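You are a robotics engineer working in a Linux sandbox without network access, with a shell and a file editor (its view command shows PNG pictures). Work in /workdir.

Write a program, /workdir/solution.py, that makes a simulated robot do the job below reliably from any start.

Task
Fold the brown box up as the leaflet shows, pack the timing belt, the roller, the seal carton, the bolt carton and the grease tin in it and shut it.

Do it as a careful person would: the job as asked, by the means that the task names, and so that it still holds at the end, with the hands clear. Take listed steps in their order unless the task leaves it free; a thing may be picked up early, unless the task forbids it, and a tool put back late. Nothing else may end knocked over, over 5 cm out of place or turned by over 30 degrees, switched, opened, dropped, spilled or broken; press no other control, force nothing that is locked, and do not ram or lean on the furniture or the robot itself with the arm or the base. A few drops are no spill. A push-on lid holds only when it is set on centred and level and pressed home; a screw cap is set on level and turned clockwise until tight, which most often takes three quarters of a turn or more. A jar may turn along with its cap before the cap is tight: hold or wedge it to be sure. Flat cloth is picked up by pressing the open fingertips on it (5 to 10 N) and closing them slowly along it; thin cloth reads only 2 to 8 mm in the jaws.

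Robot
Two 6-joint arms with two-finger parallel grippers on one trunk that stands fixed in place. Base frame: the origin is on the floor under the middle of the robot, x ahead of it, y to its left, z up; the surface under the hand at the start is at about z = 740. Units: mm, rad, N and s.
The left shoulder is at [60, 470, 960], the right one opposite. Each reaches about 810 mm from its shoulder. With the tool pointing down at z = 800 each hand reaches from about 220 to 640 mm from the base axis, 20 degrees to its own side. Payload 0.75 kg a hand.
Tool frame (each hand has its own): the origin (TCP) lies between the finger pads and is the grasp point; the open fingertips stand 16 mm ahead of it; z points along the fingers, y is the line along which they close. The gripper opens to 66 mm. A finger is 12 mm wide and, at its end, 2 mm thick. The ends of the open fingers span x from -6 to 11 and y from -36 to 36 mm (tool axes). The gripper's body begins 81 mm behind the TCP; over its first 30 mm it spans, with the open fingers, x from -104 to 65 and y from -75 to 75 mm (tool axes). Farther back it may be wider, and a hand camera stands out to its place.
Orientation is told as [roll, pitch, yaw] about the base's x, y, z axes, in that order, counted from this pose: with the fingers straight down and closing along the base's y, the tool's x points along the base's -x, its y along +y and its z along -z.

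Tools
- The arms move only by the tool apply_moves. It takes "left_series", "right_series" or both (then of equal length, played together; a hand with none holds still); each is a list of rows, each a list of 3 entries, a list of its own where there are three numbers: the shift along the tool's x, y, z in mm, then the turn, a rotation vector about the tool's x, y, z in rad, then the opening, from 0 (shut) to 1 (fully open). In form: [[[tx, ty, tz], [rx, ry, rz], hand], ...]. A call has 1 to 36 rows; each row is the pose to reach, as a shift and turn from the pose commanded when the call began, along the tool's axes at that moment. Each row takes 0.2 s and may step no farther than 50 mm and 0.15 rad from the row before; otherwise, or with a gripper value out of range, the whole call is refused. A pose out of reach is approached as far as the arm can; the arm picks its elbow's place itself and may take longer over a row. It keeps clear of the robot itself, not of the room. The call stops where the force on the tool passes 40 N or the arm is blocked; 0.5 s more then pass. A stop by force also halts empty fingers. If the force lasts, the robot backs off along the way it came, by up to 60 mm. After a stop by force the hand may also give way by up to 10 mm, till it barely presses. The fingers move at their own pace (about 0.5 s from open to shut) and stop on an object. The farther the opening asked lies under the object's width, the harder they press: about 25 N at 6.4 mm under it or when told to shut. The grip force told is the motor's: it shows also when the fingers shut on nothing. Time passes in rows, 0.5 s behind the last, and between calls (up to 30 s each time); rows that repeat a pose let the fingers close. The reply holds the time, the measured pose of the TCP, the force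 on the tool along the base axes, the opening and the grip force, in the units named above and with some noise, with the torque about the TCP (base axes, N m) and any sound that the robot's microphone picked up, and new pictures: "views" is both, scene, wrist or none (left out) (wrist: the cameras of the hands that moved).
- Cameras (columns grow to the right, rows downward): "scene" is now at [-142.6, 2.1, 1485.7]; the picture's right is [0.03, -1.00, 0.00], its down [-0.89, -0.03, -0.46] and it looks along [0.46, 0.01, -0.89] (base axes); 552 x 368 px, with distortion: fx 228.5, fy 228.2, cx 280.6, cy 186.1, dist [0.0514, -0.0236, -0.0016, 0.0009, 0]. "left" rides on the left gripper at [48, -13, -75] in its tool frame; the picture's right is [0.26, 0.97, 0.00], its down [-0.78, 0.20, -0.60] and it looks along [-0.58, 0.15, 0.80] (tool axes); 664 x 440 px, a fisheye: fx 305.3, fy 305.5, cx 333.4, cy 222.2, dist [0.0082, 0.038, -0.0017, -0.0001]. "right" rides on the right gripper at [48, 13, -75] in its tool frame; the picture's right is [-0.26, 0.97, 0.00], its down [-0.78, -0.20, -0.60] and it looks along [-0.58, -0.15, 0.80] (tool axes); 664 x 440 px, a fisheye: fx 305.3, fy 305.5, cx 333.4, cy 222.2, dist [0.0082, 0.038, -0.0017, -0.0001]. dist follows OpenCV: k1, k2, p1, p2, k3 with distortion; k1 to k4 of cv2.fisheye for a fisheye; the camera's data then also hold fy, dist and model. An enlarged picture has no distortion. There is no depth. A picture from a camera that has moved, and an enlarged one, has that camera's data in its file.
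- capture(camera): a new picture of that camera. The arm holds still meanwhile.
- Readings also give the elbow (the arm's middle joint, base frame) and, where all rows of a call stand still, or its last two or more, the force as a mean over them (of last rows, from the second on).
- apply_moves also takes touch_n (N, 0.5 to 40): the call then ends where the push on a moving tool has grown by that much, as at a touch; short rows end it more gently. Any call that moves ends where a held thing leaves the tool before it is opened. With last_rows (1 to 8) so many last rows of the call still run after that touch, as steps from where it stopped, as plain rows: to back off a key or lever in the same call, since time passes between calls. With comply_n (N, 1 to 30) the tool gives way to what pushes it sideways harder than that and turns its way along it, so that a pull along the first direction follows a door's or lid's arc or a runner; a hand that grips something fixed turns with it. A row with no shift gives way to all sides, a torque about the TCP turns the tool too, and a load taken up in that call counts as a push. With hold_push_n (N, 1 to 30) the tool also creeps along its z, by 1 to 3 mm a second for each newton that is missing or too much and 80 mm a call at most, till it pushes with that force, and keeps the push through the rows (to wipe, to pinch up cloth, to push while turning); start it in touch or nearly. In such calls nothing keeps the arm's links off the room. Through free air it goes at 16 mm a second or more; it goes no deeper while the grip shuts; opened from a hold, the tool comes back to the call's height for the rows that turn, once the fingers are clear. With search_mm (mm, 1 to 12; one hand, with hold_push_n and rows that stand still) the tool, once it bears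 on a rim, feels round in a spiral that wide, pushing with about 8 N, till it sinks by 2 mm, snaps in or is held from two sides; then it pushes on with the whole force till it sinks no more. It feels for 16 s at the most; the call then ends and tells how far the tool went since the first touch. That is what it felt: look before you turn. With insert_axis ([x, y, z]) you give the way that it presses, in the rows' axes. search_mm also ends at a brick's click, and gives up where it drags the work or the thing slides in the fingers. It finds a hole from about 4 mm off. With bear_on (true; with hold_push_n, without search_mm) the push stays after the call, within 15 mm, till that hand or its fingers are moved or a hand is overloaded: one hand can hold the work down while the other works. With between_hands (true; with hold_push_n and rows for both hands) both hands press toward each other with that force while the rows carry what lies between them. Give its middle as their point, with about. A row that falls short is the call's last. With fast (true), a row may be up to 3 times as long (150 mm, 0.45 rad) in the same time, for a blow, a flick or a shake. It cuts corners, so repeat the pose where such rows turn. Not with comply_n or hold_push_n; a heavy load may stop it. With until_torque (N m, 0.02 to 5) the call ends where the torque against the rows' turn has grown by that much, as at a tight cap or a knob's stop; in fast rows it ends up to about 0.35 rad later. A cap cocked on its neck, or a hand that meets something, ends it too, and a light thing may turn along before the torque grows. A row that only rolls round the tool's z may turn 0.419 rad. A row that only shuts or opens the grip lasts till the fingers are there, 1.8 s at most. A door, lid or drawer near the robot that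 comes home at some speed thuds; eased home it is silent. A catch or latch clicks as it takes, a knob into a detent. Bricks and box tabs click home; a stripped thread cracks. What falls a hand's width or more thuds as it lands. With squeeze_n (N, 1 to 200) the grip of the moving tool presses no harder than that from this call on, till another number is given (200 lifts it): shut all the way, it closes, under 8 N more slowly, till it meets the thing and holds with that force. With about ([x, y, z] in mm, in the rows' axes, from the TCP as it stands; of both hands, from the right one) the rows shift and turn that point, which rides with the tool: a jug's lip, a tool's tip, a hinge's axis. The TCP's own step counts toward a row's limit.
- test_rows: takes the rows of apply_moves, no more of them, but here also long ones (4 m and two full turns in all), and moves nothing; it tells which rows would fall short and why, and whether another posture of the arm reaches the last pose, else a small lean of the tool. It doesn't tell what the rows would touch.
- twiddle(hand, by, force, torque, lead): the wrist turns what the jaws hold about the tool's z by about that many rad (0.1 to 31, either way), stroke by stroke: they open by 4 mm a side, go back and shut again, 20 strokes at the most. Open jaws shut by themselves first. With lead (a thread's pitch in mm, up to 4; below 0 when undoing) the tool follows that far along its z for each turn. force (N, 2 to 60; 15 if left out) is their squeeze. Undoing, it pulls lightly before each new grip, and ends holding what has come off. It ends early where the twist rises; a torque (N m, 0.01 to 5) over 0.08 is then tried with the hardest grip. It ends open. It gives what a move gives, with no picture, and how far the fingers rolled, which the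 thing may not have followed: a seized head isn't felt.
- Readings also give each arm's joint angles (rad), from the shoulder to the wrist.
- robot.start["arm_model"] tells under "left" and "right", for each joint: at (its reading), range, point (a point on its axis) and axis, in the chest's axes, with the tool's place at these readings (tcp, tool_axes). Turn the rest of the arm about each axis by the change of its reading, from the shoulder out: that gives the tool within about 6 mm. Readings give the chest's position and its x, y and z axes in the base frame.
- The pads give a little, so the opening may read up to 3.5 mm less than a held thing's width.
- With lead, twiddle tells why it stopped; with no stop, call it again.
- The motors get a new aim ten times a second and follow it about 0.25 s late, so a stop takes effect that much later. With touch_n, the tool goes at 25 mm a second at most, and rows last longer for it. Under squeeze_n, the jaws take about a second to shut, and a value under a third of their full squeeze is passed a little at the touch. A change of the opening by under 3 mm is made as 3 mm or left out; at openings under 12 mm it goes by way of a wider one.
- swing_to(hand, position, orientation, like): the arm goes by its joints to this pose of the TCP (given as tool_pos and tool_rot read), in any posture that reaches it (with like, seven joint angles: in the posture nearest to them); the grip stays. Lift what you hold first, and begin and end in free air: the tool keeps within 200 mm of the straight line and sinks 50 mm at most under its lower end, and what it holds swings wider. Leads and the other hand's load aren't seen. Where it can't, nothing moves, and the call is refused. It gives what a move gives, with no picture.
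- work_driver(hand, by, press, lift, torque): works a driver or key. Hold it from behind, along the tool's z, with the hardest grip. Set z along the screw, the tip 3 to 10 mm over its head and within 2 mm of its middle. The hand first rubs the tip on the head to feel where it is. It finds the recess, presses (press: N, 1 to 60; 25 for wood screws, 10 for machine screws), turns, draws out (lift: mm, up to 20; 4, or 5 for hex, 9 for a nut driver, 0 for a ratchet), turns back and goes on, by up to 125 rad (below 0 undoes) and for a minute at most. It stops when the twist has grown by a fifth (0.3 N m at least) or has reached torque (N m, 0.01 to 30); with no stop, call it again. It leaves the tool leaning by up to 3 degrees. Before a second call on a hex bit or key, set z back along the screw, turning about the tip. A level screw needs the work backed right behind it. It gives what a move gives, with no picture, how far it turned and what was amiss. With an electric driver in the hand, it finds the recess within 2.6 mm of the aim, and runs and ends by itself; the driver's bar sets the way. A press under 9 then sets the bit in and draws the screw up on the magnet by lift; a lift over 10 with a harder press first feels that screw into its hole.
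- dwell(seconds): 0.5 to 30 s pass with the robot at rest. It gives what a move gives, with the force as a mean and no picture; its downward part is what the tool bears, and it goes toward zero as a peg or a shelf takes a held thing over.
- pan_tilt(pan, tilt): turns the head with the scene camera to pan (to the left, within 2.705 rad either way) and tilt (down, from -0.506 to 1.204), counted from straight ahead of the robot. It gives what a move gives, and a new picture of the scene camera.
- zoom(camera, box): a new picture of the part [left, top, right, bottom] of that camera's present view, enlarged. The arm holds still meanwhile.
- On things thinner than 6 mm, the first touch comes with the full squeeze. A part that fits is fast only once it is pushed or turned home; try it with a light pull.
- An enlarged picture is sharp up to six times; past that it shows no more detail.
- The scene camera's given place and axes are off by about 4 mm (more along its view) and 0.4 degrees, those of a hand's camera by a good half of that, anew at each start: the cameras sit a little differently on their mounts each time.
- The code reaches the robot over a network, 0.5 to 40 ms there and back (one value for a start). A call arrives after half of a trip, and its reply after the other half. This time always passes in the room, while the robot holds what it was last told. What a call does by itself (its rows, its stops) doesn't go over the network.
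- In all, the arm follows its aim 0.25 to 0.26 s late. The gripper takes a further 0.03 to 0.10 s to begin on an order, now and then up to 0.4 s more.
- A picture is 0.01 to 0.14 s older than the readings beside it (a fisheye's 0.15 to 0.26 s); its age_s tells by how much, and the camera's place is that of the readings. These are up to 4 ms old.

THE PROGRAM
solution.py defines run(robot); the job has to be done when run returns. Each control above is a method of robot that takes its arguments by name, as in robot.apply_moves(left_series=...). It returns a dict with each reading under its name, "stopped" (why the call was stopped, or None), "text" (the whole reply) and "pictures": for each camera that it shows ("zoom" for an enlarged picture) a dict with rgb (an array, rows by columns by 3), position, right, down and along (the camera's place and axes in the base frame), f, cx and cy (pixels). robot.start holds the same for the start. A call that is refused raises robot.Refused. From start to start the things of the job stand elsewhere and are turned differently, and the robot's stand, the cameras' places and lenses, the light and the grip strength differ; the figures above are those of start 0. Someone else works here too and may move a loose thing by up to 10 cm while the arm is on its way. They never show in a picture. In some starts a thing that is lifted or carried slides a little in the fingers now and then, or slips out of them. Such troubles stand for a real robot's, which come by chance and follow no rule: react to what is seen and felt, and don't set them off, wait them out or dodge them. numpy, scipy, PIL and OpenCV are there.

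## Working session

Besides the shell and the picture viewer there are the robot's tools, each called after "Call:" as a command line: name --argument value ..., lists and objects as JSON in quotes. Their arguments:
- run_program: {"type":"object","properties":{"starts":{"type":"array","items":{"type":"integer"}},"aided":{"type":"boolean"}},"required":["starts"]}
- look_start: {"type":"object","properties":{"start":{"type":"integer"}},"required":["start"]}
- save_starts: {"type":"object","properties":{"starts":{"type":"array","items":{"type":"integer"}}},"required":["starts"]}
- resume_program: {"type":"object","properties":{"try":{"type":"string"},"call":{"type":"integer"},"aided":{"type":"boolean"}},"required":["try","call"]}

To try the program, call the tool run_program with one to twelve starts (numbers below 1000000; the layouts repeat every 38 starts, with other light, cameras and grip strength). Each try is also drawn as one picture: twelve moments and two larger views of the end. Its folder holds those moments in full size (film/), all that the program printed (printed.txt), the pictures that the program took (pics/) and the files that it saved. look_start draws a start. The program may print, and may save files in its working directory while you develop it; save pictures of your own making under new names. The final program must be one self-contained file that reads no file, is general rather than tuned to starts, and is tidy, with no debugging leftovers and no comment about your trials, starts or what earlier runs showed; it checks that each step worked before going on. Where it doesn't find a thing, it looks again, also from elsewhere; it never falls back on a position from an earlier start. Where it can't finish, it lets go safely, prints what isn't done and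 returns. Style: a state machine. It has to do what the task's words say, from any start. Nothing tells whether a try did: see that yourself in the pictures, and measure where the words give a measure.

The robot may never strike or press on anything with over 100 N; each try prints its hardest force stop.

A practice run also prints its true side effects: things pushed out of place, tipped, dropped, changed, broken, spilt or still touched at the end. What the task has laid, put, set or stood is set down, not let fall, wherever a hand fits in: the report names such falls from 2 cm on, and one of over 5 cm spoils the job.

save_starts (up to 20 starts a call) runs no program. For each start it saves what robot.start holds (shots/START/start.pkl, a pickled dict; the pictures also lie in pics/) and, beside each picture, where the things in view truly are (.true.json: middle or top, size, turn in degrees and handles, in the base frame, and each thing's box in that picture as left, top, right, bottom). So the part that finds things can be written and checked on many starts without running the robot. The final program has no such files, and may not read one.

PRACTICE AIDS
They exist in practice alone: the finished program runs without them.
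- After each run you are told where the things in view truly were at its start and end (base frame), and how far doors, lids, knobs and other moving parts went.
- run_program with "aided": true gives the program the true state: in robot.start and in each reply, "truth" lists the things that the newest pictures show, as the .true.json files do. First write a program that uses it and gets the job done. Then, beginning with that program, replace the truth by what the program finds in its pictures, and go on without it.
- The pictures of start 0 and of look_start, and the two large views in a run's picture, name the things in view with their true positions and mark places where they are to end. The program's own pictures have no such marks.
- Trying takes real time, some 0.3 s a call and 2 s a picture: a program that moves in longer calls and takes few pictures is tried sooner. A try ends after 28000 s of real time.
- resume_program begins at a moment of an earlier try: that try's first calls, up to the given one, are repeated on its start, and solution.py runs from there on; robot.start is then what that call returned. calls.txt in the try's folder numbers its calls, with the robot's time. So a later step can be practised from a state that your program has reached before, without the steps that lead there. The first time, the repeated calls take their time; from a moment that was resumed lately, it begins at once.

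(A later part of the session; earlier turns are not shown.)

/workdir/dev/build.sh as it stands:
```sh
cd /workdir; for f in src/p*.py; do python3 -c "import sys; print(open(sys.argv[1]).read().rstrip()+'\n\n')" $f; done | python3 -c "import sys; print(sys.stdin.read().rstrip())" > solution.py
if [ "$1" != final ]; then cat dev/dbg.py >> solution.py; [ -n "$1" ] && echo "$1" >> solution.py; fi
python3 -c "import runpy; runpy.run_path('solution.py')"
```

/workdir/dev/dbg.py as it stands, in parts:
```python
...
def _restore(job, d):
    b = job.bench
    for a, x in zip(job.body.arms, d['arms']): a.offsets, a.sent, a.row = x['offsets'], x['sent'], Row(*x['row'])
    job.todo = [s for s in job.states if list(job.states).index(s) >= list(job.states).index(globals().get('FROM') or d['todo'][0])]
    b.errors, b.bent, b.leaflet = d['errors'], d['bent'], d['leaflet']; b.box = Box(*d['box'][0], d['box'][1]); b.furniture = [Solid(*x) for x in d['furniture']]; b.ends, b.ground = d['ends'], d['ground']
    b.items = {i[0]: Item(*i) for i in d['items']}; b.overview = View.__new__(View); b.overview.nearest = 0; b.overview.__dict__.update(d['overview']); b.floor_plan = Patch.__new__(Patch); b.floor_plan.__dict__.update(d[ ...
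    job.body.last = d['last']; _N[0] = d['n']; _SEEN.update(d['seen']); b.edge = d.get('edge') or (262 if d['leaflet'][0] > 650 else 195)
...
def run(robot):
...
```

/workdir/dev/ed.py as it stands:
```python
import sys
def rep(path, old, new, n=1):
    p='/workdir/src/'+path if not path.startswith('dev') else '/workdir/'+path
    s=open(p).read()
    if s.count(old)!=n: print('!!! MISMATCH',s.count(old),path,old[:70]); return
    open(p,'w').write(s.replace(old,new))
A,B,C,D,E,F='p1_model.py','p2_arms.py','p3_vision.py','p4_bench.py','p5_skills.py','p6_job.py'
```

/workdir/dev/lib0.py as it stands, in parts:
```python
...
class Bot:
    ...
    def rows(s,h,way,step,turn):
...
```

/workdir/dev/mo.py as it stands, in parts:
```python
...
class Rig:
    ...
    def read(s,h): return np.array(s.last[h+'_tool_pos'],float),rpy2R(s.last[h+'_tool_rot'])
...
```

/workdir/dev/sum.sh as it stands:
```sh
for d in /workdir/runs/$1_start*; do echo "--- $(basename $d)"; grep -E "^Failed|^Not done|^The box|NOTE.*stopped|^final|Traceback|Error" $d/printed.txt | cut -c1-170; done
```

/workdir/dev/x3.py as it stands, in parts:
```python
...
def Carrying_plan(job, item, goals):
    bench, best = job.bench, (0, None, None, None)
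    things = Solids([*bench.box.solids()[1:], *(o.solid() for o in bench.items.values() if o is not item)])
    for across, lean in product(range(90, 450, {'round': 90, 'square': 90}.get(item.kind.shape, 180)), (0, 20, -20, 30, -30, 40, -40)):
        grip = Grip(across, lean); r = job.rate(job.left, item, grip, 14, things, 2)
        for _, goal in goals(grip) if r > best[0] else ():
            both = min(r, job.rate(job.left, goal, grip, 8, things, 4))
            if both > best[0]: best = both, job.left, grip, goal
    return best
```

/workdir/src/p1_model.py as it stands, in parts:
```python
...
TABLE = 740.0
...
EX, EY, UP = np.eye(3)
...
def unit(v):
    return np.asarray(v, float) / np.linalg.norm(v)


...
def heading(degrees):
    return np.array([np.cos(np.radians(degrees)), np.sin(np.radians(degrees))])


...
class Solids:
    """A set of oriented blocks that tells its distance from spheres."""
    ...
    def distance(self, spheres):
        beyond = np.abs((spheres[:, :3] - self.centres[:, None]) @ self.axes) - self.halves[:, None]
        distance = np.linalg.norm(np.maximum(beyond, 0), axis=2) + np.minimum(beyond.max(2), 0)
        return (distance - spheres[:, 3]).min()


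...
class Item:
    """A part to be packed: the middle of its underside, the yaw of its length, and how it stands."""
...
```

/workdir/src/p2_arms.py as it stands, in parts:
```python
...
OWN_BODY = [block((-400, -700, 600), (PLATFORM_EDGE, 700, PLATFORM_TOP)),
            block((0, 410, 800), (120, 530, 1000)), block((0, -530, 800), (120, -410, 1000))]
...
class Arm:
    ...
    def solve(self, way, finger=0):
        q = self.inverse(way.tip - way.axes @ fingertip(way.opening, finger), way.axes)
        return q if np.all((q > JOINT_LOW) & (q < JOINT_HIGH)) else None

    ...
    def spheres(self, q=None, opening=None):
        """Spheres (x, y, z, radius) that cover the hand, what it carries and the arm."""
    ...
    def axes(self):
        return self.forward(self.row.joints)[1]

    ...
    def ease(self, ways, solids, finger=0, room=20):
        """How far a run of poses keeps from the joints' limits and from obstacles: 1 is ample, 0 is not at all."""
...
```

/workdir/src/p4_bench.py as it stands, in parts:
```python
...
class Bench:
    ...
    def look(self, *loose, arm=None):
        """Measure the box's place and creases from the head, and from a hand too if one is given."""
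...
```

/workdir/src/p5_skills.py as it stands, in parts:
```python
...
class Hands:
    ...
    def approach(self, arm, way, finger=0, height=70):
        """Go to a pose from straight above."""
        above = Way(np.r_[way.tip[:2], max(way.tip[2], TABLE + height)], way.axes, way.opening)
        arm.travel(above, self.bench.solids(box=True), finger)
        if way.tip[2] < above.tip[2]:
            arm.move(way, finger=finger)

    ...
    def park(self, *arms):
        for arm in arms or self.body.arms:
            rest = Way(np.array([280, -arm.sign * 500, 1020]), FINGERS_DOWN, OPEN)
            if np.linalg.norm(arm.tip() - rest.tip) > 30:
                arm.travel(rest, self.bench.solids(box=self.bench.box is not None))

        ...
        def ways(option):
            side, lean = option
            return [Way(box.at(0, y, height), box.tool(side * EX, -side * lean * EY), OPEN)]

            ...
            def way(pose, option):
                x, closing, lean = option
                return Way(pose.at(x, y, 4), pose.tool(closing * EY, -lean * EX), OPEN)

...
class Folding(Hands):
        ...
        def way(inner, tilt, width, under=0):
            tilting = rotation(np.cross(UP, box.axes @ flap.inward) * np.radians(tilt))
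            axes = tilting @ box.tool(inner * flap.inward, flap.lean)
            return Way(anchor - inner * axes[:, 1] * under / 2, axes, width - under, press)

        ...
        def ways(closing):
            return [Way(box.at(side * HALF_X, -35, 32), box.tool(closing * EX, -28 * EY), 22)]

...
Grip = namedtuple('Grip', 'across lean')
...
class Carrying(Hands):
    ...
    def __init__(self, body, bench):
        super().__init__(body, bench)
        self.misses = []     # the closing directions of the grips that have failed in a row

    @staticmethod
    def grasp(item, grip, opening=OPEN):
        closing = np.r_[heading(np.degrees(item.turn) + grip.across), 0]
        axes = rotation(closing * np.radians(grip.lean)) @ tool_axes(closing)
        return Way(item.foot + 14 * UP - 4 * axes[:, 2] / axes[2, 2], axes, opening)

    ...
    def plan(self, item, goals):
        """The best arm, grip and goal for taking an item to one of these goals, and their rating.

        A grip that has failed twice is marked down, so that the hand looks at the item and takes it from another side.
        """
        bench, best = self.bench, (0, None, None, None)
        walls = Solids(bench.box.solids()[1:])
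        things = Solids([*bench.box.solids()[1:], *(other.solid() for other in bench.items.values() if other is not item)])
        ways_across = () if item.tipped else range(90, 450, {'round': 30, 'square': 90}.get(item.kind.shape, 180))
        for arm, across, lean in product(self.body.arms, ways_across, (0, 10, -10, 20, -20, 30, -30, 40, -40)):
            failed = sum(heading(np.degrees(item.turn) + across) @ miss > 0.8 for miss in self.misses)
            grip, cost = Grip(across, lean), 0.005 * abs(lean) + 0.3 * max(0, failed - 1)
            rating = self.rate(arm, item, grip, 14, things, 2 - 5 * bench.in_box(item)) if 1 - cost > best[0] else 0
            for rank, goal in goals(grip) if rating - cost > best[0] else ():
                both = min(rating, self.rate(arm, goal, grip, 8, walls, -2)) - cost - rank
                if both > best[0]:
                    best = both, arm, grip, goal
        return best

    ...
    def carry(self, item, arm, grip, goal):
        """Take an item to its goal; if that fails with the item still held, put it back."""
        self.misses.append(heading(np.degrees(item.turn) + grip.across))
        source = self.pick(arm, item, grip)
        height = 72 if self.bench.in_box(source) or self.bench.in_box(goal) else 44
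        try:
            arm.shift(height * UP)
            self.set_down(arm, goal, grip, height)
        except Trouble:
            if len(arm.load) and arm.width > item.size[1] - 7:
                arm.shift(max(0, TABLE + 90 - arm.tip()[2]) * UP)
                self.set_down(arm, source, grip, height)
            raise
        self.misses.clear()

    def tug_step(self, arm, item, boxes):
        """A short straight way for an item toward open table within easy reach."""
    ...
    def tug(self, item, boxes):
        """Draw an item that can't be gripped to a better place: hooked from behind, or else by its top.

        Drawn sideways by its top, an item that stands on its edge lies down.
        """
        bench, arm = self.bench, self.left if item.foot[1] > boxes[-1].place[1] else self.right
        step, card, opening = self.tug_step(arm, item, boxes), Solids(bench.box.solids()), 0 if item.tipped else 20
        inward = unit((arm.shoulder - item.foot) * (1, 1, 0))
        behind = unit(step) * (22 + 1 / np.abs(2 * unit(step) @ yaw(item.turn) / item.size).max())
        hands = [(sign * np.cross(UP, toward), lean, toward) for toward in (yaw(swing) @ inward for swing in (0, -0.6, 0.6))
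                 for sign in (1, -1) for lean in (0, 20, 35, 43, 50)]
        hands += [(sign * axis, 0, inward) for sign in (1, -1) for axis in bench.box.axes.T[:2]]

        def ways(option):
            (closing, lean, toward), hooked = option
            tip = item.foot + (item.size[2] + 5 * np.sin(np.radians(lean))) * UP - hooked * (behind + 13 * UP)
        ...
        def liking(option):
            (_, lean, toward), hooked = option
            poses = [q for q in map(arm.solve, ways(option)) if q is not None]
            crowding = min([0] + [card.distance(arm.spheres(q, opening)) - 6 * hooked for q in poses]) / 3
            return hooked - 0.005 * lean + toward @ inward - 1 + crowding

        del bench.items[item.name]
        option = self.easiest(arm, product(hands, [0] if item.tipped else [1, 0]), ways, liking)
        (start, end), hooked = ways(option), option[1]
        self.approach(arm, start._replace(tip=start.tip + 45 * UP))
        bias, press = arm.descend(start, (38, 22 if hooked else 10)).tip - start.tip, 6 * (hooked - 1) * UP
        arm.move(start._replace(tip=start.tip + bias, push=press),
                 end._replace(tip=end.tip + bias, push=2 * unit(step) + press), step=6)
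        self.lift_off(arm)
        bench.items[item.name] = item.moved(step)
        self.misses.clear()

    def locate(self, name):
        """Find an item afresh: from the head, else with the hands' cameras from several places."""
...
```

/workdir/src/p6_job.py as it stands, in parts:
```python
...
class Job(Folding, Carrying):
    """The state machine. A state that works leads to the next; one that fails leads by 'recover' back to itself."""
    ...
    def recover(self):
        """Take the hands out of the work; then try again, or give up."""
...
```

```bash
cd /workdir; sh dev/sum.sh 157; for d in runs/157_start*; do echo $d; grep -h "map_table" $d/printed.txt | cut -c1-100; grep -B2 -A5 "not in the fingers\|not where it was" $d/printed.txt | grep "spot\|Failed" | cut -c1-120; done
```

```text
--- 157_start116
   NOTE[815] stopped in row 13 (right hand): the held thing left the tool travel:547 set_down:1792 carry:1809
Failed to pack the timing belt: a part slipped out of the fingers.
Failed to pack the seal carton: the seal carton is not in the fingers.
The box is folded, packed and shut.
final 
--- 157_start126
The box is folded, packed and shut.
final 
--- 157_start26
Failed to raise the far side: the bolt carton is not in the fingers.
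   NOTE[206] stopped in row 11 (right hand): the held thing left the tool pinch:1354 raise_flap:1415 side:2042
   NOTE[207] stopped in row 1 (right hand): the held thing left the tool halted:623 pinch:1354 raise_flap:1415
The box is folded, packed and shut.
final 
--- 157_start29
   NOTE[113] stopped in row 11 (right hand): the held thing left the tool pinch:1354 raise_flap:1417 side:2042
   NOTE[211] stopped in row 11 (right hand): the held thing left the tool pinch:1354 raise_flap:1417 side:2042
The box is folded, packed and shut.
final 
--- 157_start35
   NOTE[141] stopped in row 12 (right hand): the held thing left the tool pinch:1354 raise_flap:1415 side:2042
   NOTE[797] stopped in row 6 (right hand): the held thing left the tool travel:547 set_down:1792 carry:1809
Failed to pack the roller: a part slipped out of the fingers.
The box is folded, packed and shut.
final 
--- 157_start36
   NOTE[210] stopped in row 11 (right hand): the held thing left the tool pinch:1354 raise_flap:1415 side:2042
The box is folded, packed and shut.
final 
--- 157_start37
   NOTE[148] stopped in row 11 (right hand): the held thing left the tool pinch:1354 raise_flap:1415 side:2042
   NOTE[163] stopped in row 11 (right hand): the held thing left the tool pinch:1354 raise_flap:1417 side:2042
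   NOTE[596] stopped in row 11 (left hand): the held thing left the tool pinch:1354 raise_flap:1417 wing:2112
   NOTE[698] stopped in row 12 (left hand): the held thing left the tool pinch:1354 raise_flap:1417 wing:2112
The box is folded, packed and shut.
final 
--- 157_start74
The box is folded, packed and shut.
final 
runs/157_start116
  map_table[9] (array([688., -40.]), np.float64(270.0), array([-644.,  608.]), [np.float64(-734.0)],
  map_table[58] (array([670., -51.]), np.float64(258.0), array([-652.,  592.]), [np.float64(-742.0)]
  spot lK seal carton [459.2 390.1 740. ] [ 1.2 -1.9 -1.6]
Failed to pack the seal carton: the seal carton is not in the fingers.
  spot sK seal carton [455.1 313.5 740. ] [ 0.1 -2.5 -0.9]
  spot lK seal carton [454.9 313.4 740. ] [-0.1 -2.6 -1. ]
runs/157_start126
  map_table[9] (array([686.,  40.]), np.float64(266.0), array([-512.,  740.]), [np.float64(-620.0)],
  map_table[58] (array([682.,  49.]), np.float64(266.0), array([-500.,  744.]), [np.float64(-620.0)]
runs/157_start26
  map_table[9] (array([574.,  65.]), np.float64(195.0), array([-592.,  648.]), [np.float64(-682.0)],
  map_table[59] (array([572.,  67.]), np.float64(195.0), array([-596.,  648.]), [np.float64(-686.0)]
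  spot lK bolt carton [407.8 323.  740. ] [-2.2  4.   0.1]
Failed to raise the far side: the bolt carton is not in the fingers.
  spot sK bolt carton [452.9 273.7 740. ] [-1.1  3.7  1.7]
  spot lK bolt carton [452.4 274.  740. ] [-1.6  4.   1.5]
runs/157_start29
  map_table[9] (array([662.,  -6.]), np.float64(258.0), array([-588.,  660.]), [np.float64(-678.0)],
  map_table[58] (array([658., -22.]), np.float64(258.0), array([-604.,  640.]), [np.float64(-694.0)]
runs/157_start35
  map_table[9] (array([634., -81.]), np.float64(195.0), array([-648.,  608.]), [np.float64(-738.0)],
  map_table[58] (array([618., -91.]), np.float64(195.0), array([-652.,  596.]), [np.float64(-742.0)]
runs/157_start36
  map_table[9] (array([ 606., -160.]), np.float64(195.0), array([-704.,  540.]), [np.float64(-794.0)
  map_table[58] (array([ 614., -154.]), np.float64(195.0), array([-700.,  548.]), [np.float64(-790.0
runs/157_start37
  map_table[9] (array([580., -20.]), np.float64(195.0), array([-604.,  640.]), [np.float64(-694.0)],
  map_table[58] (array([576., -22.]), np.float64(195.0), array([-604.,  644.]), [np.float64(-694.0)]
runs/157_start74
  map_table[9] (array([ 606., -147.]), np.float64(195.0), array([-708.,  544.]), [np.float64(-798.0)
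  map_table[58] (array([ 614., -145.]), np.float64(195.0), array([-700.,  548.]), [np.float64(-790.0
```

```bash
cd /workdir && grep -n -i "stop" runs/156_start26/calls.txt runs/154_start116/calls.txt runs/154_start126/calls.txt | head -20; head -3 runs/156_start26/calls.txt; grep -h "passed its limit" runs/1[45]*/printed.txt | grep NOTE | sed 's/.*(\(left\|right\) hand)/\1/' | sed 's/: the force on the tool passed its limit//' | cut -c1-120
```

```text
1 0.7 s swing_to
2 4.8 s apply_moves
3 5.6 s swing_to
left at 40 N drag:1276 bring:1964 prepare:1976
right at 43 N pick:1742 carry:1765 pack:2095
left at 40 N drag:1282 bring:1970 prepare:1982
right at 40 N drag:1282 bring:1970 prepare:1982
right at 40 N drag:1282 bring:1970 prepare:1982
right at 40 N drag:1282 bring:1970 prepare:1982
left at 40 N lock_front:1512 front:2057
right at 40 N drag:1282 bring:1970 prepare:1982
left at 40 N drag:1283 bring:1985 prepare:1997
right at 40 N pinch:1352 raise_flap:1413 side:2018
right at 40 N pinch:1344 raise_flap:1415 side:2026
```

```bash
cd /workdir && cat > dev/x4.py <<'EOF'
def EXP(job):
    b = job.bench
    job.park(); b.look()
    for name, spot in HIDE.items():
        item = job.locate(name)
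        for back in range(0, 120, 10):
            p = np.r_[spot[:2], TABLE]; p = p + back * unit(np.array([400, np.sign(spot[1]) * 430, TABLE]) - p)
            goals = lambda grip: [(0, Item(name, p, np.radians(t))) for t in spot[2:]]
            rating, *how = job.plan(item, goals)
            if rating > 0.1: break
        print('hide', name, p, rating)
        if rating <= 0.1: continue
        before = item.foot.copy()
        try: job.carry(item, *how)
        except Trouble as t: print('hide failed', t); job.recover(); continue
        job.park()
        b.items[name].foot = before
    Job.run(job)
EOF
sh dev/build.sh "MAX_FAIL=12;RUN='157';HIDE={'timing belt':(560,-660,0,180),'roller':(290,-660,0,90,180,270),'seal carton':(470,505,0,90,180,270),'bolt carton':(270,510,0,180),'grease tin':(720,480,0,90,180,270)};exec(open('/workdir/dev/x4.py').read())"; grep "^== pack the timing" runs/157_start36/printed.txt runs/157_start126/printed.txt
```

```text
runs/157_start36/printed.txt:== pack the timing belt @call 759 t=1407
runs/157_start126/printed.txt:== pack the timing belt @call 777 t=1492
```

Call:
resume_program --try "157_start36" --call 759 --aided true

```text
start 36: the program ran to its end; ended at 1750 s after 241 calls; force stops 0; side effects: none; picture: runs/158_start36/film.png
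truly, at the start (base frame, mm): brown box middle [391.0, -202.0, 741.0], turned -7.0 degrees; timing belt middle [538.0, -569.0, 753.0], turned -77.0 degrees; brown box inside top [392.0, -200.0, 743.0], turned -7.0 degrees; roller middle [419.0, -463.0, 753.0], turned 9.0 degrees; seal carton middle [385.0, 229.0, 751.0], turned -95.0 degrees; bolt carton middle [386.0, 317.0, 752.0], turned 109.0 degrees; grease tin middle [540.0, 199.0, 752.0], turned 140.0 degrees; brown box left lid wing middle [306.0, 40.0, 741.0], turned to 0.0 degrees (shut 90.0, open 0.0); brown box lid middle [421.0, 22.0, 741.0], turned to 0.0 degrees (shut 90.0, open 0.0); brown box lid flap middle [434.0, 127.0, 741.0], turned to 0.0 degrees (shut 90.0, open 0.0); brown box left back ear middle [282.0, -72.0, 741.0], turned to 0.0 degrees (shut 90.0, open 0.0); brown box back wall middle [406.0, -87.0, 741.0], turned to -0.0 degrees (shut 90.0, open 0.0); brown box right lid wing middle [536.0, 10.0, 741.0], turned to 0.0 degrees (shut 90.0, open 0.0); brown box front wall middle [377.0, -317.0, 741.0], turned to -0.0 degrees (shut 90.0, open 0.0); brown box wall top middle [373.0, -344.0, 741.0], turned to -0.0 degrees (shut 90.0, open 0.0); brown box inner wall middle [370.0, -371.0, 741.0], turned to 0.0 degrees (shut 90.0, open 0.0)
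truly, at the end (base frame, mm): brown box middle [386.0, -17.0, 741.0], turned 1.0 degrees; timing belt middle [332.0, -9.0, 756.0], turned 90.0 degrees; brown box inside top [386.0, -16.0, 743.0], turned 1.0 degrees; roller middle [447.0, -46.0, 756.0], turned -166.0 degrees; seal carton middle [389.0, 20.0, 754.0], turned 91.0 degrees; bolt carton middle [267.0, 508.0, 752.0], turned 179.0 degrees; grease tin middle [719.0, 480.0, 752.0], turned -128.0 degrees; brown box lid flap middle [382.0, 237.0, 907.0], turned to 54.0 degrees (shut 90.0, open 0.0); scrap tray middle [475.0, 610.0, 753.0], turned -90.0 degrees; brown box left lid wing middle [286.0, 165.0, 843.0], turned to 89.6 degrees (shut 90.0, open 0.0); vice jaw middle [233.0, -880.0, 950.0], slid to -0.0 (shut 0.0, open 80.0); brown box lid middle [383.0, 177.0, 828.0], turned to 10.3 degrees (shut 90.0, open 0.0); vice screw bar middle [158.0, -880.0, 926.0], turned to -0.0 degrees (shut 0.0, open 200.0); brown box right lid wing middle [480.0, 168.0, 843.0], turned to 89.7 degrees (shut 90.0, open 0.0)
truly, parts that move: brown box left lid wing turns from 90 (shut) to 0 (open) degrees: 0 at the start, 0 to 159.4 on the way, 89.6 at the end; brown box lid turns from 90 (shut) to 0 (open) degrees: 0 at the start, -0.3 to 27.5 on the way, 10.3 at the end; brown box lid flap turns from 90 (shut) to 0 (open) degrees: 0 at the start, 0 to 103.3 on the way, 54 at the end; brown box left back ear turns from 90 (shut) to 0 (open) degrees: 0 at the start, -76.3 to 159.2 on the way, 90.1 at the end; brown box back wall turns from 90 (shut) to 0 (open) degrees: -0 at the start, -0.2 to 34 on the way, 33.3 at the end; brown box right lid wing turns from 90 (shut) to 0 (open) degrees: 0 at the start, 0 to 169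 on the way, 89.7 at the end; brown box front wall turns from 90 (shut) to 0 (open) degrees: -0 at the start, -0.2 to 90.6 on the way, 89.4 at the end; brown box wall top turns from 90 (shut) to 0 (open) degrees: -0 at the start, -0 to 97.7 on the way, 94.2 at the end
```

```bash
cd /workdir && cut -c1-170 runs/158_start36/printed.txt | grep -v "^  look" | head -90
```

```text
restored /workdir/runs/157_start36/st_1406.9_283.pkl 1406.9
  spot sK timing belt [ 538.  -567.8  740. ] [-0.   1.2  0.2]
  plan[761] ('timing belt', 1.0, 'right', (90, 0), array([ 560., -660.,  740.]))
hide timing belt [ 560. -660.  740.] 1.0
  anchor[762] right err [ 1.  -0.3  4.2] -> [-0.8  0.1  2.9] other [-0.8  1.5  4.9] -> [-0.8  1.6  5.2] F [ 1. -0. -1.] -> [ 0.  1. -1.] w 65.7 dt 1.2 _anchor:2325 travel
  spot rK timing belt [ 541.5 -566.8  740. ] [3.5 2.2 1. ]
  spot sK roller [ 419.2 -461.6  740. ] [ 0.2  1.4 -9. ]
  plan[778] ('roller', 1.0, 'right', (90, 0), array([ 290., -660.,  740.]))
hide roller [ 290. -660.  740.] 1.0
  spot rK roller [ 420.1 -461.5  740. ] [ 1.1  1.5 -9. ]
  spot sK seal carton [437.5 409.6 740. ] [0.5 1.6 0.8]
  plan[794] ('seal carton', 1.0, 'left', (90, 0), array([470., 505., 740.]))
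hide seal carton [470. 505. 740.] 1.0
  anchor[795] left err [-0.8  2.1  7. ] -> [-0.6  1.5  7.1] other [-2.9 -1.4  3.1] -> [-2.8 -1.3  3.3] F [ 0.  0. -2.] -> [ 0.  0. -2.] w 65.9 dt 0.9 _anchor:2325 travel:
  spot lK seal carton [438.2 410.1 740. ] [1.2 2.1 0.1]
  spot sK bolt carton [341.2 389.5 740. ] [0.2 0.5 1.1]
  plan[811] ('bolt carton', np.float64(0.15), 'left', (90, 0), array([270., 510., 740.]))
hide bolt carton [270. 510. 740.] 0.14500000000000002
  spot lK bolt carton [342.2 389.8 740. ] [1.2 0.8 0.6]
  spot sK grease tin [540.4 368.6 740. ] [-0.6  0.6 40. ]
  plan[827] ('grease tin', np.float64(0.64), 'left', (360, -40), array([720., 480., 740.]))
hide grease tin [720. 480. 740.] 0.6403216052235527
  spot lK grease tin [541.4 369.1 740. ] [ 0.4  1.1 40. ]
== pack the timing belt @call 843 t=1538
  spot sK timing belt [ 555.8 -660.4  740. ] [-1.2  0.6  0.5]
  plan[845] ('timing belt', 1.0, 'right', (270, 0), array([333.2, -11.7, 743. ]))
  spot rK timing belt [ 556.6 -660.3  740. ] [-0.4  0.7  0.4]
  spot sK timing belt [327.8  -7.6 743. ] [-4.2  1.4  0.8]
== pack the roller @call 865 t=1570
  spot sK roller MISSING ([291.0, -662.0, 753.0], 0)
  spot sK roller [ 290.8 -659.4  740. ] [ -0.2   2.6 -10. ]
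  plan[868] ('roller', 0.9, 'right', (90, 20), array([449.8, -44.1, 743. ]))
  spot rK roller [ 292.6 -660.6  740. ] [  1.6   1.4 -10. ]
  spot sK roller [446.5 -44.9 743. ] [ -0.5   1.1 -14. ]
== pack the seal carton @call 888 t=1602
  spot sK seal carton MISSING ([470.0, 504.0, 751.0], 0)
  spot sK seal carton MISSING ([470.0, 504.0, 751.0], 0)
  spot sK seal carton MISSING ([470.0, 504.0, 751.0], 0)
  spot sK seal carton MISSING ([470.0, 504.0, 751.0], 0)
  spot lK seal carton MISSING ([470.0, 504.0, 751.0], 0)
  spot lK seal carton [470.9 504.5 740. ] [ 0.9  0.5 -0.2]
  plan[901] ('seal carton', 0.95, 'left', (180, -10), array([389.6,  21.8, 743. ]))
  spot lK seal carton [471.8 505.8 740. ] [ 1.8  1.8 -0.1]
  spot sK seal carton [388.3  20.8 743. ] [-0.7  0.8  1.3]
== pack the bolt carton @call 921 t=1663
  spot sK bolt carton [267.  508.6 740. ] [ 0.   0.6 -0.1]
  plan[923] ('bolt carton', np.float64(0.03), 'left', (90, 10), array([389.9, -47.3, 743. ]))
  plan[923] ('bolt carton', np.float64(0.07), 'left', (90, 0), array([360., 450., 740.]))
   NOTE[925] left hand out of reach, approached as far as the arm can: row 1 (row 1: the arm would meet the robot's body; short by 14.0 mm and 0.0 rad) approach:1193 tug:
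Failed to pack the bolt carton: a move was stopped: out of reach.
  anchor[927] left err [2.6 1.4 1.6] -> [2.5 1.4 2.4] other [-4.5  1.2  0.9] -> [-4.5  1.2  0.9] F [0. 1. 0.] -> [ 1.  1. -0.] w 32.1 dt 0.8 _anchor:2325 travel:541 park:
== pack the bolt carton @call 929 t=1673
  spot sK bolt carton MISSING ([267.0, 508.0, 752.0], 0)
  spot sK bolt carton [267.5 508.9 740. ] [0.5 0.9 1.1]
  plan[932] ('bolt carton', np.float64(0.01), 'left', (90, 10), array([389.9, -47.2, 743. ]))
  plan[932] ('bolt carton', np.float64(0.05), 'left', (90, 0), array([360., 450., 740.]))
   NOTE[934] left hand out of reach, approached as far as the arm can: row 1 (row 1: the arm would meet the robot's body; short by 10.0 mm and 0.0 rad) approach:1193 tug:
Failed to pack the bolt carton: a move was stopped: out of reach.
  anchor[936] left err [-0.2  0.6 -0.8] -> [1.5 1.1 2.2] other [-4.5  1.2  1. ] -> [-4.5  1.2  1. ] F [ 0. -0. -1.] -> [ 0. -0. -0.] w 31.7 dt 0.8 _anchor:2325 travel:541
== pack the bolt carton @call 938 t=1683
  spot sK bolt carton MISSING ([267.0, 508.0, 752.0], 0)
  spot sK bolt carton [267.1 508.9 740. ] [0.1 0.9 0.6]
  plan[941] ('bolt carton', np.float64(0.01), 'left', (90, 10), array([389.9, -47.2, 743. ]))
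  plan[941] ('bolt carton', np.float64(0.05), 'left', (90, 0), array([360., 450., 740.]))
   NOTE[943] left hand out of reach, approached as far as the arm can: row 1 (row 1: the arm would meet the robot's body; short by 11.0 mm and 0.0 rad) approach:1193 tug:
Failed to pack the bolt carton: a move was stopped: out of reach.
  anchor[945] left err [1.  2.2 1.4] -> [2.2 1.6 3.4] other [-4.5  1.2  1. ] -> [-4.5  1.2  1. ] F [-0. -1.  1.] -> [-1. -0.  0.] w 31.5 dt 0.7 _anchor:2325 travel:541 pa
== pack the bolt carton @call 947 t=1692
  spot sK bolt carton MISSING ([267.0, 508.0, 752.0], 0)
  spot sK bolt carton [267.3 508.8 740. ] [0.3 0.8 0.6]
  plan[950] ('bolt carton', np.float64(0.01), 'left', (90, 10), array([390. , -47.3, 743. ]))
  plan[950] ('bolt carton', np.float64(0.06), 'left', (90, 0), array([360., 450., 740.]))
   NOTE[952] left hand out of reach, approached as far as the arm can: row 1 (row 1: the arm would meet the robot's body; short by 13.0 mm and 0.0 rad) approach:1193 tug:
Failed to pack the bolt carton: a move was stopped: out of reach.
  anchor[954] left err [1.9 2.4 1.3] -> [2.1 2.  2.2] other [-4.5  1.2  1. ] -> [-4.5  1.2  1. ] F [ 1. -1. -1.] -> [ 0.  0. -0.] w 31.5 dt 0.7 _anchor:2325 travel:541 pa
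== pack the bolt carton @call 956 t=1702
  spot sK bolt carton MISSING ([267.0, 508.0, 752.0], 0)
  spot sK bolt carton [267.3 508.8 740. ] [0.3 0.8 1.1]
  plan[959] ('bolt carton', np.float64(0.01), 'left', (90, 10), array([389.9, -47.2, 743. ]))
  plan[959] ('bolt carton', np.float64(0.06), 'left', (90, 0), array([360., 450., 740.]))
   NOTE[961] left hand out of reach, approached as far as the arm can: row 1 (row 1: the arm would meet the robot's body; short by 14.0 mm and 0.0 rad) approach:1193 tug:
Failed to pack the bolt carton: a move was stopped: out of reach.
  anchor[963] left err [1.3 2.2 0.7] -> [2.5 1.4 2.2] other [-4.5  1.2  1.1] -> [-4.5  1.2  1.1] F [-1.  1.  0.] -> [ 0.  0. -0.] w 32.3 dt 0.7 _anchor:2325 travel:541 pa
== pack the bolt carton @call 965 t=1712
  spot sK bolt carton MISSING ([267.0, 508.0, 752.0], 0)
  spot sK bolt carton [267.4 508.8 740. ] [0.4 0.8 1.1]
  plan[968] ('bolt carton', np.float64(0.01), 'left', (90, 10), array([390. , -47.2, 743. ]))
  plan[968] ('bolt carton', np.float64(0.06), 'left', (90, 0), array([360., 450., 740.]))
   NOTE[970] left hand out of reach, approached as far as the arm can: row 1 (row 1: the arm would meet the robot's body; short by 11.0 mm and 0.0 rad) approach:1193 tug:
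Failed to pack the bolt carton: a move was stopped: out of reach.
```

View /workdir/runs/158_start36/film.png

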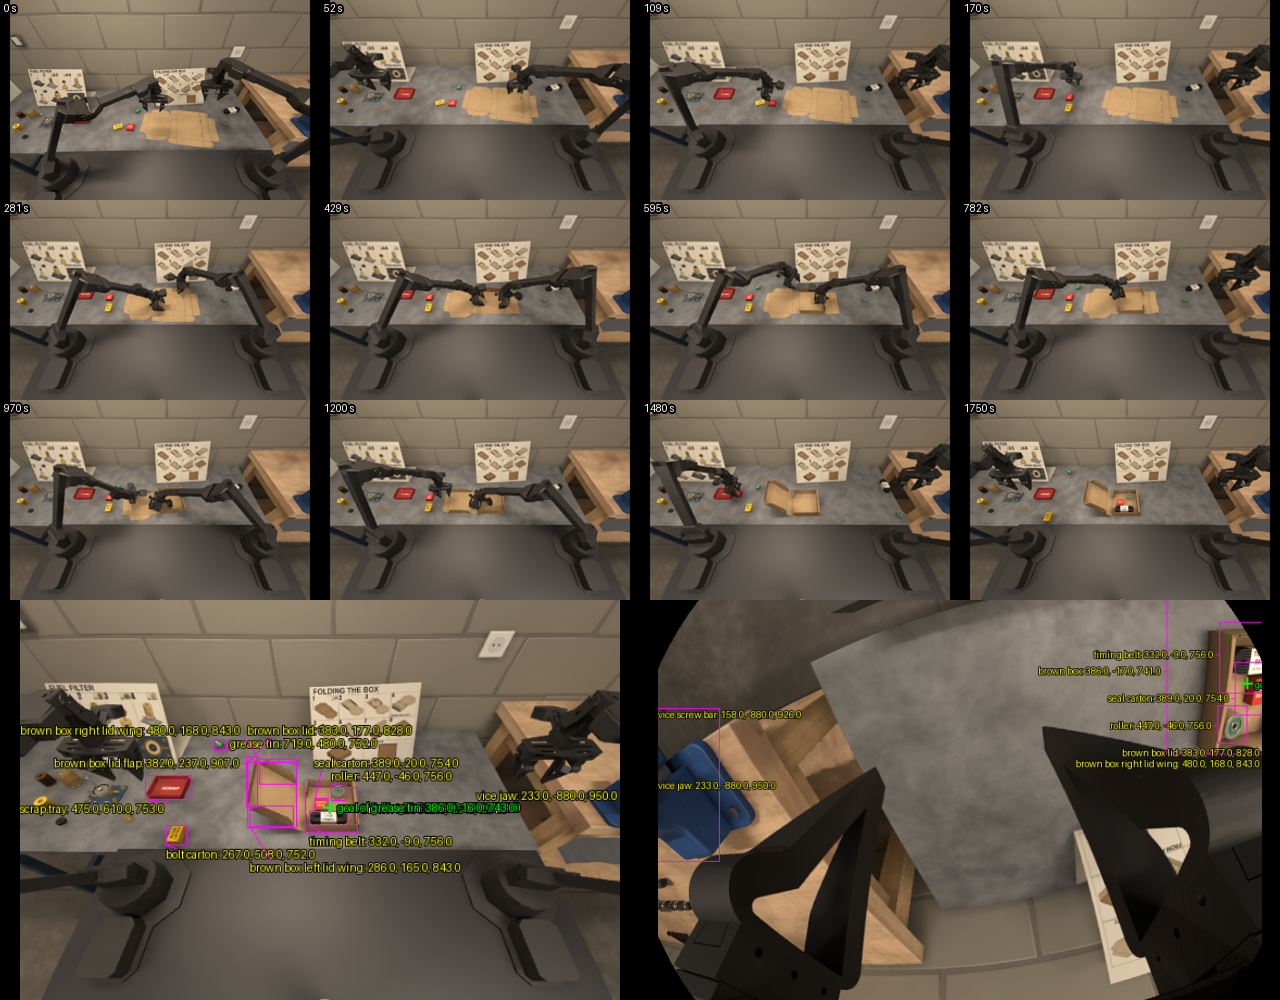

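```bash
cd /workdir && grep "tug" runs/158_start36/moves.txt | head -4 | cut -c1-220; cat > dev/t1.py <<'EOF'
import pickle, glob, sys, runpy, numpy as np
src = ''.join(open(f).read() for f in sorted(glob.glob('/workdir/src/p*.py')))
exec(src)
exec(open('/workdir/dev/dbg.py').read().split('def _state')[1].join(['def _state', '']).split('_attempt0')[0])
_N=[0]; _SEEN={}
np.set_printoptions(precision=2, suppress=True, linewidth=200)
def load(f):
    d = pickle.load(open(f, 'rb'))
    class R: start = d['last']
    job = Job(R()); _restore(job, d); return job
EOF
cat > /tmp/t2.py <<'EOF'
exec(open('/workdir/dev/t1.py').read())
job = load(sorted(glob.glob('/workdir/runs/158_start36/st_1662*') + glob.glob('/workdir/runs/158_start36/st_1663*'))[0])
b = job.bench
item = b.items['bolt carton'] = Item('bolt carton', (267, 508.6, 740), np.pi)
def easiest(arm, options, ways, liking=lambda o: 0):
    solids = b.solids(); rows = []
    for o in options:
        e = arm.ease(ways(o), solids)
        if e > -5:
            q = arm.solve(ways(o)[0]); rows.append((e + liking(o), e, o[1], o[0][1], o[0][0], o[0][2], ways(o)[0].tip, Solids(OWN_BODY).distance(arm.spheres(q, 20))))
    for r in sorted(rows, key=lambda r: -r[0])[:14]: print(*[np.round(x, 2) for x in r])
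    raise SystemExit
job.easiest = easiest
print(job.tug_step(job.left, item, [b.box]))
job.tug(item, [b.box])
EOF
python3 /tmp/t2.py
```

```text
924 travel:547 approach:1191 tug:1868 | l* at [215. 523.  70.] err [-1.  -3.  -1.2] push [0. 0. 0.] F [1. 0. 1.] w 20.2/20 g 0 # l=10 flap=54 fwg=90 nw=90
925 approach:1193 tug:1868 put_aside:1898 | l* at [215. 523.  56.] err [-0.3 -2.8 11.8] push [0. 0. 0.] F [ 0. -1.  2.] w 20.2/20 g 0 # l=10 flap=54 fwg=90 nw=90
933 travel:547 approach:1191 tug:1868 | l* at [215. 523.  70.] err [0.2 0.8 1.1] push [0. 0. 0.] F [0. 0. 3.] w 19.7/20 g 0 # l=10 flap=54 fwg=90 nw=90
934 approach:1193 tug:1868 put_aside:1898 | l* at [215. 523.  56.] err [ 0.6  1.1 11.6] push [0. 0. 0.] F [-0. -0.  1.] w 19.7/20 g 0 # l=10 flap=54 fwg=90 nw=90
[ 86.93 -23.29   0.  ]
1.44 0.44 1 0 [-0.02  1.    0.  ] [-0.98 -0.18  0.  ] [214.75 522.6  751.  ] 7.79
1.26 0.26 1 0 [-0.18  0.98 -0.  ] [-0.98 -0.18  0.  ] [214.75 522.6  751.  ] 3.97
1.0 1.0 0 0 [1.   0.02 0.  ] [-0.98 -0.18  0.  ] [267.  508.6 764. ] 34.95
1.0 1.0 0 0 [-1.   -0.02 -0.  ] [-0.98 -0.18  0.  ] [267.  508.6 764. ] 34.86
0.87 0.05 1 0 [ 0.4   0.91 -0.  ] [-0.91  0.4   0.  ] [214.75 522.6  751.  ] -0.84
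0.84 0.84 0 0 [-0.18  0.98 -0.  ] [-0.98 -0.18  0.  ] [267.  508.6 764. ] 35.32
0.84 0.84 0 0 [-0.02  1.    0.  ] [-0.98 -0.18  0.  ] [267.  508.6 764. ] 34.85
0.83 1.0 0 0 [ 0.71 -0.71  0.  ] [-0.71 -0.71  0.  ] [267.  508.6 764. ] 39.82
0.82 0.99 0 0 [-0.71  0.71 -0.  ] [-0.71 -0.71  0.  ] [267.  508.6 764. ] 43.91
0.75 0.92 0 0 [ 0.4   0.91 -0.  ] [-0.91  0.4   0.  ] [267.  508.6 764. ] 37.31
0.7 0.87 0 0 [-0.4  -0.91  0.  ] [-0.91  0.4   0.  ] [267.  508.6 764. ] 34.13
0.68 -0.32 1 0 [1.   0.02 0.  ] [-0.98 -0.18  0.  ] [214.75 522.6  751.  ] -9.03
0.67 -0.33 1 0 [-1.   -0.02 -0.  ] [-0.98 -0.18  0.  ] [214.75 522.6  751.  ] -9.22
0.61 -0.21 1 0 [-0.71  0.71 -0.  ] [-0.71 -0.71  0.  ] [214.75 522.6  751.  ] -6.63
```

```bash
cd /workdir && cat > /tmp/e3.py <<'EOF'
exec(open('/workdir/dev/ed.py').read())
rep(E, '''        self.misses = []     # the closing directions of the grips that have failed in a row
''', '''        self.misses = []     # the hand's axes in the grips and tugs that have failed in a row

    def failed(self, way):
        """How many of the failed tries were made with the hand turned about this way."""
        return sum(np.trace(way.axes.T @ axes) > 2.6 for axes in self.misses)
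''')
rep(E, '''            failed = sum(heading(np.degrees(item.turn) + across) @ miss > 0.8 for miss in self.misses)
            grip, cost = Grip(across, lean), 0.005 * abs(lean) + 0.3 * max(0, failed - 1)
''', '''            grip = Grip(across, lean)
            cost = 0.005 * abs(lean) + 0.3 * max(0, self.failed(self.grasp(item, grip)) - 1)
''')
rep(E, "self.misses.append(heading(np.degrees(item.turn) + grip.across))", "self.misses.append(self.grasp(item, grip).axes)")
rep(E, '''        step, card, opening = self.tug_step(arm, item, boxes), Solids(bench.box.solids()), 0 if item.tipped else 20
''', '''        step, opening = self.tug_step(arm, item, boxes), 0 if item.tipped else 20
        margins = (Solids(bench.box.solids()), 6), (Solids(OWN_BODY), 25)     # what a hook keeps clear of
''')
rep(E, '''            poses = [q for q in map(arm.solve, ways(option)) if q is not None]
            crowding = min([0] + [card.distance(arm.spheres(q, opening)) - 6 * hooked for q in poses]) / 3
            return hooked - 0.005 * lean + toward @ inward - 1 + crowding
''', '''            poses = [arm.spheres(q, opening) for q in map(arm.solve, ways(option)) if q is not None]
            crowding = min([0] + [things.distance(pose) - room * hooked for pose in poses for things, room in margins]) / 3
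            spent = 0.4 * (self.failed(ways(option)[0]) + hooked * len(self.misses))
            return hooked - 0.005 * lean + toward @ inward - 1 + crowding - spent
''')
rep(E, '''        self.approach(arm, start._replace(tip=start.tip + 45 * UP))
        bias, press''', '''        self.misses.append(start.axes)
        self.approach(arm, start._replace(tip=start.tip + 45 * UP))
        bias, press''')
EOF
python3 /tmp/e3.py; python3 /tmp/t2.py | head -5; sh dev/build.sh "MAX_FAIL=12;RUN='158'"; grep "^== pack the bolt" runs/158_start36/printed.txt | head -1
```

```text
[ 86.93 -23.29   0.  ]
1.0 1.0 0 0 [1.   0.02 0.  ] [-0.98 -0.18  0.  ] [267.  508.6 764. ] 34.95
1.0 1.0 0 0 [-1.   -0.02 -0.  ] [-0.98 -0.18  0.  ] [267.  508.6 764. ] 34.86
0.84 0.84 0 0 [-0.18  0.98 -0.  ] [-0.98 -0.18  0.  ] [267.  508.6 764. ] 35.32
0.84 0.84 0 0 [-0.02  1.    0.  ] [-0.98 -0.18  0.  ] [267.  508.6 764. ] 34.85
== pack the bolt carton @call 921 t=1663
```

```bash
cd /workdir && grep -n "166[23]\.[0-9] s" runs/158_start36/calls.txt; wc -l runs/158_start36/calls.txt
```

```text
918:918 1662.5 s apply_moves
919:919 1662.5 s zoom
920:920 1662.6 s zoom
921:921 1663.4 s apply_moves
922:922 1663.5 s zoom
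923:923 1663.5 s zoom
1000 runs/158_start36/calls.txt
```

Call:
resume_program --try "158_start36" --call 921 --aided true

```text
start 36: the program ran to its end; ended at 1847 s after 108 calls; force stops 0; side effects: none; picture: runs/159_start36/film.png
truly, at the start (base frame, mm): brown box middle [391.0, -202.0, 741.0], turned -7.0 degrees; timing belt middle [538.0, -569.0, 753.0], turned -77.0 degrees; brown box inside top [392.0, -200.0, 743.0], turned -7.0 degrees; roller middle [419.0, -463.0, 753.0], turned 9.0 degrees; seal carton middle [385.0, 229.0, 751.0], turned -95.0 degrees; bolt carton middle [386.0, 317.0, 752.0], turned 109.0 degrees; grease tin middle [540.0, 199.0, 752.0], turned 140.0 degrees; brown box left lid wing middle [306.0, 40.0, 741.0], turned to 0.0 degrees (shut 90.0, open 0.0); brown box lid middle [421.0, 22.0, 741.0], turned to 0.0 degrees (shut 90.0, open 0.0); brown box lid flap middle [434.0, 127.0, 741.0], turned to 0.0 degrees (shut 90.0, open 0.0); brown box left back ear middle [282.0, -72.0, 741.0], turned to 0.0 degrees (shut 90.0, open 0.0); brown box back wall middle [406.0, -87.0, 741.0], turned to -0.0 degrees (shut 90.0, open 0.0); brown box right lid wing middle [536.0, 10.0, 741.0], turned to 0.0 degrees (shut 90.0, open 0.0); brown box front wall middle [377.0, -317.0, 741.0], turned to -0.0 degrees (shut 90.0, open 0.0); brown box wall top middle [373.0, -344.0, 741.0], turned to -0.0 degrees (shut 90.0, open 0.0); brown box inner wall middle [370.0, -371.0, 741.0], turned to 0.0 degrees (shut 90.0, open 0.0)
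truly, at the end (base frame, mm): brown box middle [384.0, -21.0, 741.0], turned 0.0 degrees; brown box inside top [384.0, -20.0, 743.0], turned 0.0 degrees; grease tin middle [447.0, 17.0, 755.0], turned -128.0 degrees; scrap tray middle [475.0, 610.0, 753.0], turned -90.0 degrees; vice jaw middle [233.0, -880.0, 950.0], slid to -0.0 (shut 0.0, open 80.0); vice screw bar middle [158.0, -880.0, 926.0], turned to -0.0 degrees (shut 0.0, open 200.0)
truly, parts that move: brown box left lid wing turns from 90 (shut) to 0 (open) degrees: 0 at the start, 0 to 89.6 on the way, 89.5 at the end; brown box lid turns from 90 (shut) to 0 (open) degrees: 0 at the start, 0 to 92.8 on the way, 92.8 at the end; brown box lid flap turns from 90 (shut) to 0 (open) degrees: 0 at the start, 0 to 110.4 on the way, 86.8 at the end; brown box left back ear turns from 90 (shut) to 0 (open) degrees: 0 at the start, 0 to 90.2 on the way, 89.4 at the end; brown box back wall turns from 90 (shut) to 0 (open) degrees: -0 at the start, -0 to 90.5 on the way, 87.4 at the end; brown box right lid wing turns from 90 (shut) to 0 (open) degrees: 0 at the start, 0 to 89.7 on the way, 89.7 at the end; brown box front wall turns from 90 (shut) to 0 (open) degrees: -0 at the start, -0 to 89.4 on the way, 89.4 at the end; brown box wall top turns from 90 (shut) to 0 (open) degrees: -0 at the start, -0 to 94.2 on the way, 94 at the end
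```

```bash
cd /workdir && cut -c1-150 runs/159_start36/printed.txt | grep -v "^  look\|anchor" | head -24; sh dev/build.sh "MAX_FAIL=14;RUN='157';HIDE={'timing belt':(300,-450,90,270),'roller':(790,-440,0,90,180,270),'seal carton':(300,560,45,135,225,315),'bolt carton':(780,570,90,270),'grease tin':(290,420,0,90,180,270)};exec(open('/workdir/dev/x4.py').read())"
```

```text
restored /workdir/runs/158_start36/st_1663.4_277.pkl 1663.4
== pack the bolt carton @call 922 t=1664
  spot sK bolt carton [267.7 508.6 740. ] [0.7 0.6 1.1]
  plan[924] ('bolt carton', np.float64(0.02), 'left', (90, 10), array([389.9, -47.3, 743. ]))
  plan[924] ('bolt carton', np.float64(0.07), 'left', (90, 0), array([360., 450., 740.]))
  tug[931] [267.7 508.6 740. ]
  spot sK bolt carton [355.5 488.1 740. ] [0.5 1.1 0.1]
  plan[934] ('bolt carton', np.float64(0.64), 'left', (90, 20), array([389.9, -47.2, 743. ]))
  spot lK bolt carton [356.8 489.2 740. ] [1.8 2.2 0.3]
  spot sK bolt carton [390.4 -49.  743. ] [ 0.4  0.  -0.3]
== pack the grease tin @call 954 t=1716
  spot sK grease tin [718.5 480.8 740. ] [-0.5  0.8 38. ]
  plan[956] ('grease tin', np.float64(0.61), 'left', (90, -40), array([447.6,  22.8, 743. ]))
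  spot lK grease tin [719.  480.9 740. ] [-0.   0.9 38. ]
  spot sK grease tin [449.   22.2 743. ] [ 0.   1.2 37. ]
== shut the box @call 976 t=1750
  spread[984] w=14.7 fw=89 wt=94 iw=85 bw=33 fs=90 fbe=88 ns=91 nbe=90
  spread[991] w=14.7 fw=89 wt=94 iw=85 bw=33 fs=90 fbe=88 ns=90 nbe=90 nw=90
  swing_lid[1004] w=0.0 bw=90 l=67 flap=54 fs=90 fbe=90 fwg=90 ns=90 nbe=90 nw=90
  tuck_flap[1025] w=47.9 fw=89 wt=94 iw=85 bw=87 l=93 flap=87 fbe=89 fwg=90 nbe=89
The box is folded, packed and shut.
final 
                                                                                                                                                      
```

Call:
resume_program --try "157_start126" --call 777 --aided true

```text
start 126: the program ran to its end; ended at 1752 s after 158 calls; force stops 4, the hardest at 62 N; side effects: none; picture: runs/160_start126/film.png
truly, at the start (base frame, mm): brown box middle [454.0, 13.0, 741.0], turned -14.0 degrees; timing belt middle [588.0, -365.0, 753.0], turned 180.0 degrees; brown box inside top [454.0, 14.0, 743.0], turned -14.0 degrees; roller middle [377.0, -352.0, 753.0], turned -171.0 degrees; seal carton middle [323.0, 458.0, 751.0], turned 128.0 degrees; bolt carton middle [749.0, 354.0, 752.0], turned -71.0 degrees; grease tin middle [671.0, 402.0, 752.0], turned 168.0 degrees; brown box left front ear middle [304.0, -71.0, 741.0], turned to -0.0 degrees (shut 90.0, open 0.0); brown box left side middle [332.0, 43.0, 741.0], turned to 0.0 degrees (shut 90.0, open 0.0); brown box front wall middle [426.0, -100.0, 741.0], turned to -0.0 degrees (shut 90.0, open 0.0); brown box wall top middle [420.0, -126.0, 741.0], turned to -0.0 degrees (shut 90.0, open 0.0); brown box inner wall middle [413.0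, -153.0, 741.0], turned to 0.0 degrees (shut 90.0, open 0.0); scrap tray middle [525.0, 810.0, 753.0], turned -90.0 degrees; brown box left back ear middle [359.0, 154.0, 741.0], turned to 0.0 degrees (shut 90.0, open 0.0); brown box right front ear middle [548.0, -131.0, 741.0], turned to -0.0 degrees (shut 90.0, open 0.0); brown box back wall middle [481.0, 125.0, 741.0], turned to -0.0 degrees (shut 90.0, open 0.0)
truly, at the end (base frame, mm): brown box middle [378.0, -18.0, 741.0], turned 0.0 degrees; timing belt middle [316.0, -444.0, 761.0], turned -83.0 degrees; brown box inside top [378.0, -17.0, 743.0], turned 0.0 degrees; roller middle [365.0, -383.0, 753.0], turned -152.0 degrees; seal carton middle [300.0, 560.0, 751.0], turned -135.0 degrees; bolt carton middle [749.0, 354.0, 752.0], turned -71.0 degrees; grease tin middle [287.0, 419.0, 752.0], turned -102.0 degrees; vice jaw middle [283.0, -680.0, 950.0], slid to -0.0 (shut 0.0, open 80.0); vice screw bar middle [208.0, -680.0, 926.0], turned to -0.0 degrees (shut 0.0, open 200.0); brown box lid flap middle [376.0, 234.0, 909.0], turned to 52.1 degrees (shut 90.0, open 0.0); brown box left lid wing middle [279.0, 163.0, 845.0], turned to 88.8 degrees (shut 90.0, open 0.0); brown box lid middle [376.0, 175.0, 829.0], turned to 9.5 degrees (shut 90.0, open 0.0); brown box right lid wing middle [474.0, 165.0, 845.0], turned to 88.4 degrees (shut 90.0, open 0.0)
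truly, parts that move: brown box left front ear turns from 90 (shut) to 0 (open) degrees: -0 at the start, -74.4 to 148 on the way, 89.6 at the end; brown box left side turns from 90 (shut) to 0 (open) degrees: 0 at the start, 0 to 159.6 on the way, 90 at the end; brown box front wall turns from 90 (shut) to 0 (open) degrees: -0 at the start, -0.2 to 90.6 on the way, 89.4 at the end; brown box wall top turns from 90 (shut) to 0 (open) degrees: -0 at the start, -0 to 98.6 on the way, 94.2 at the end; brown box inner wall turns from 90 (shut) to 0 (open) degrees: 0 at the start, 0 to 110 on the way, 84.9 at the end; brown box left back ear turns from 90 (shut) to 0 (open) degrees: 0 at the start, -74.3 to 160.4 on the way, 90 at the end; brown box right front ear turns from 90 (shut) to 0 (open) degrees: -0 at the start, -76.6 to 145.1 on the way, 89.6 at the end; brown box back wall turns from 90 (shut) to 0 (open) degrees: -0 at the start, -0.2 to 34.7 on the way, 34.7 at the end
```

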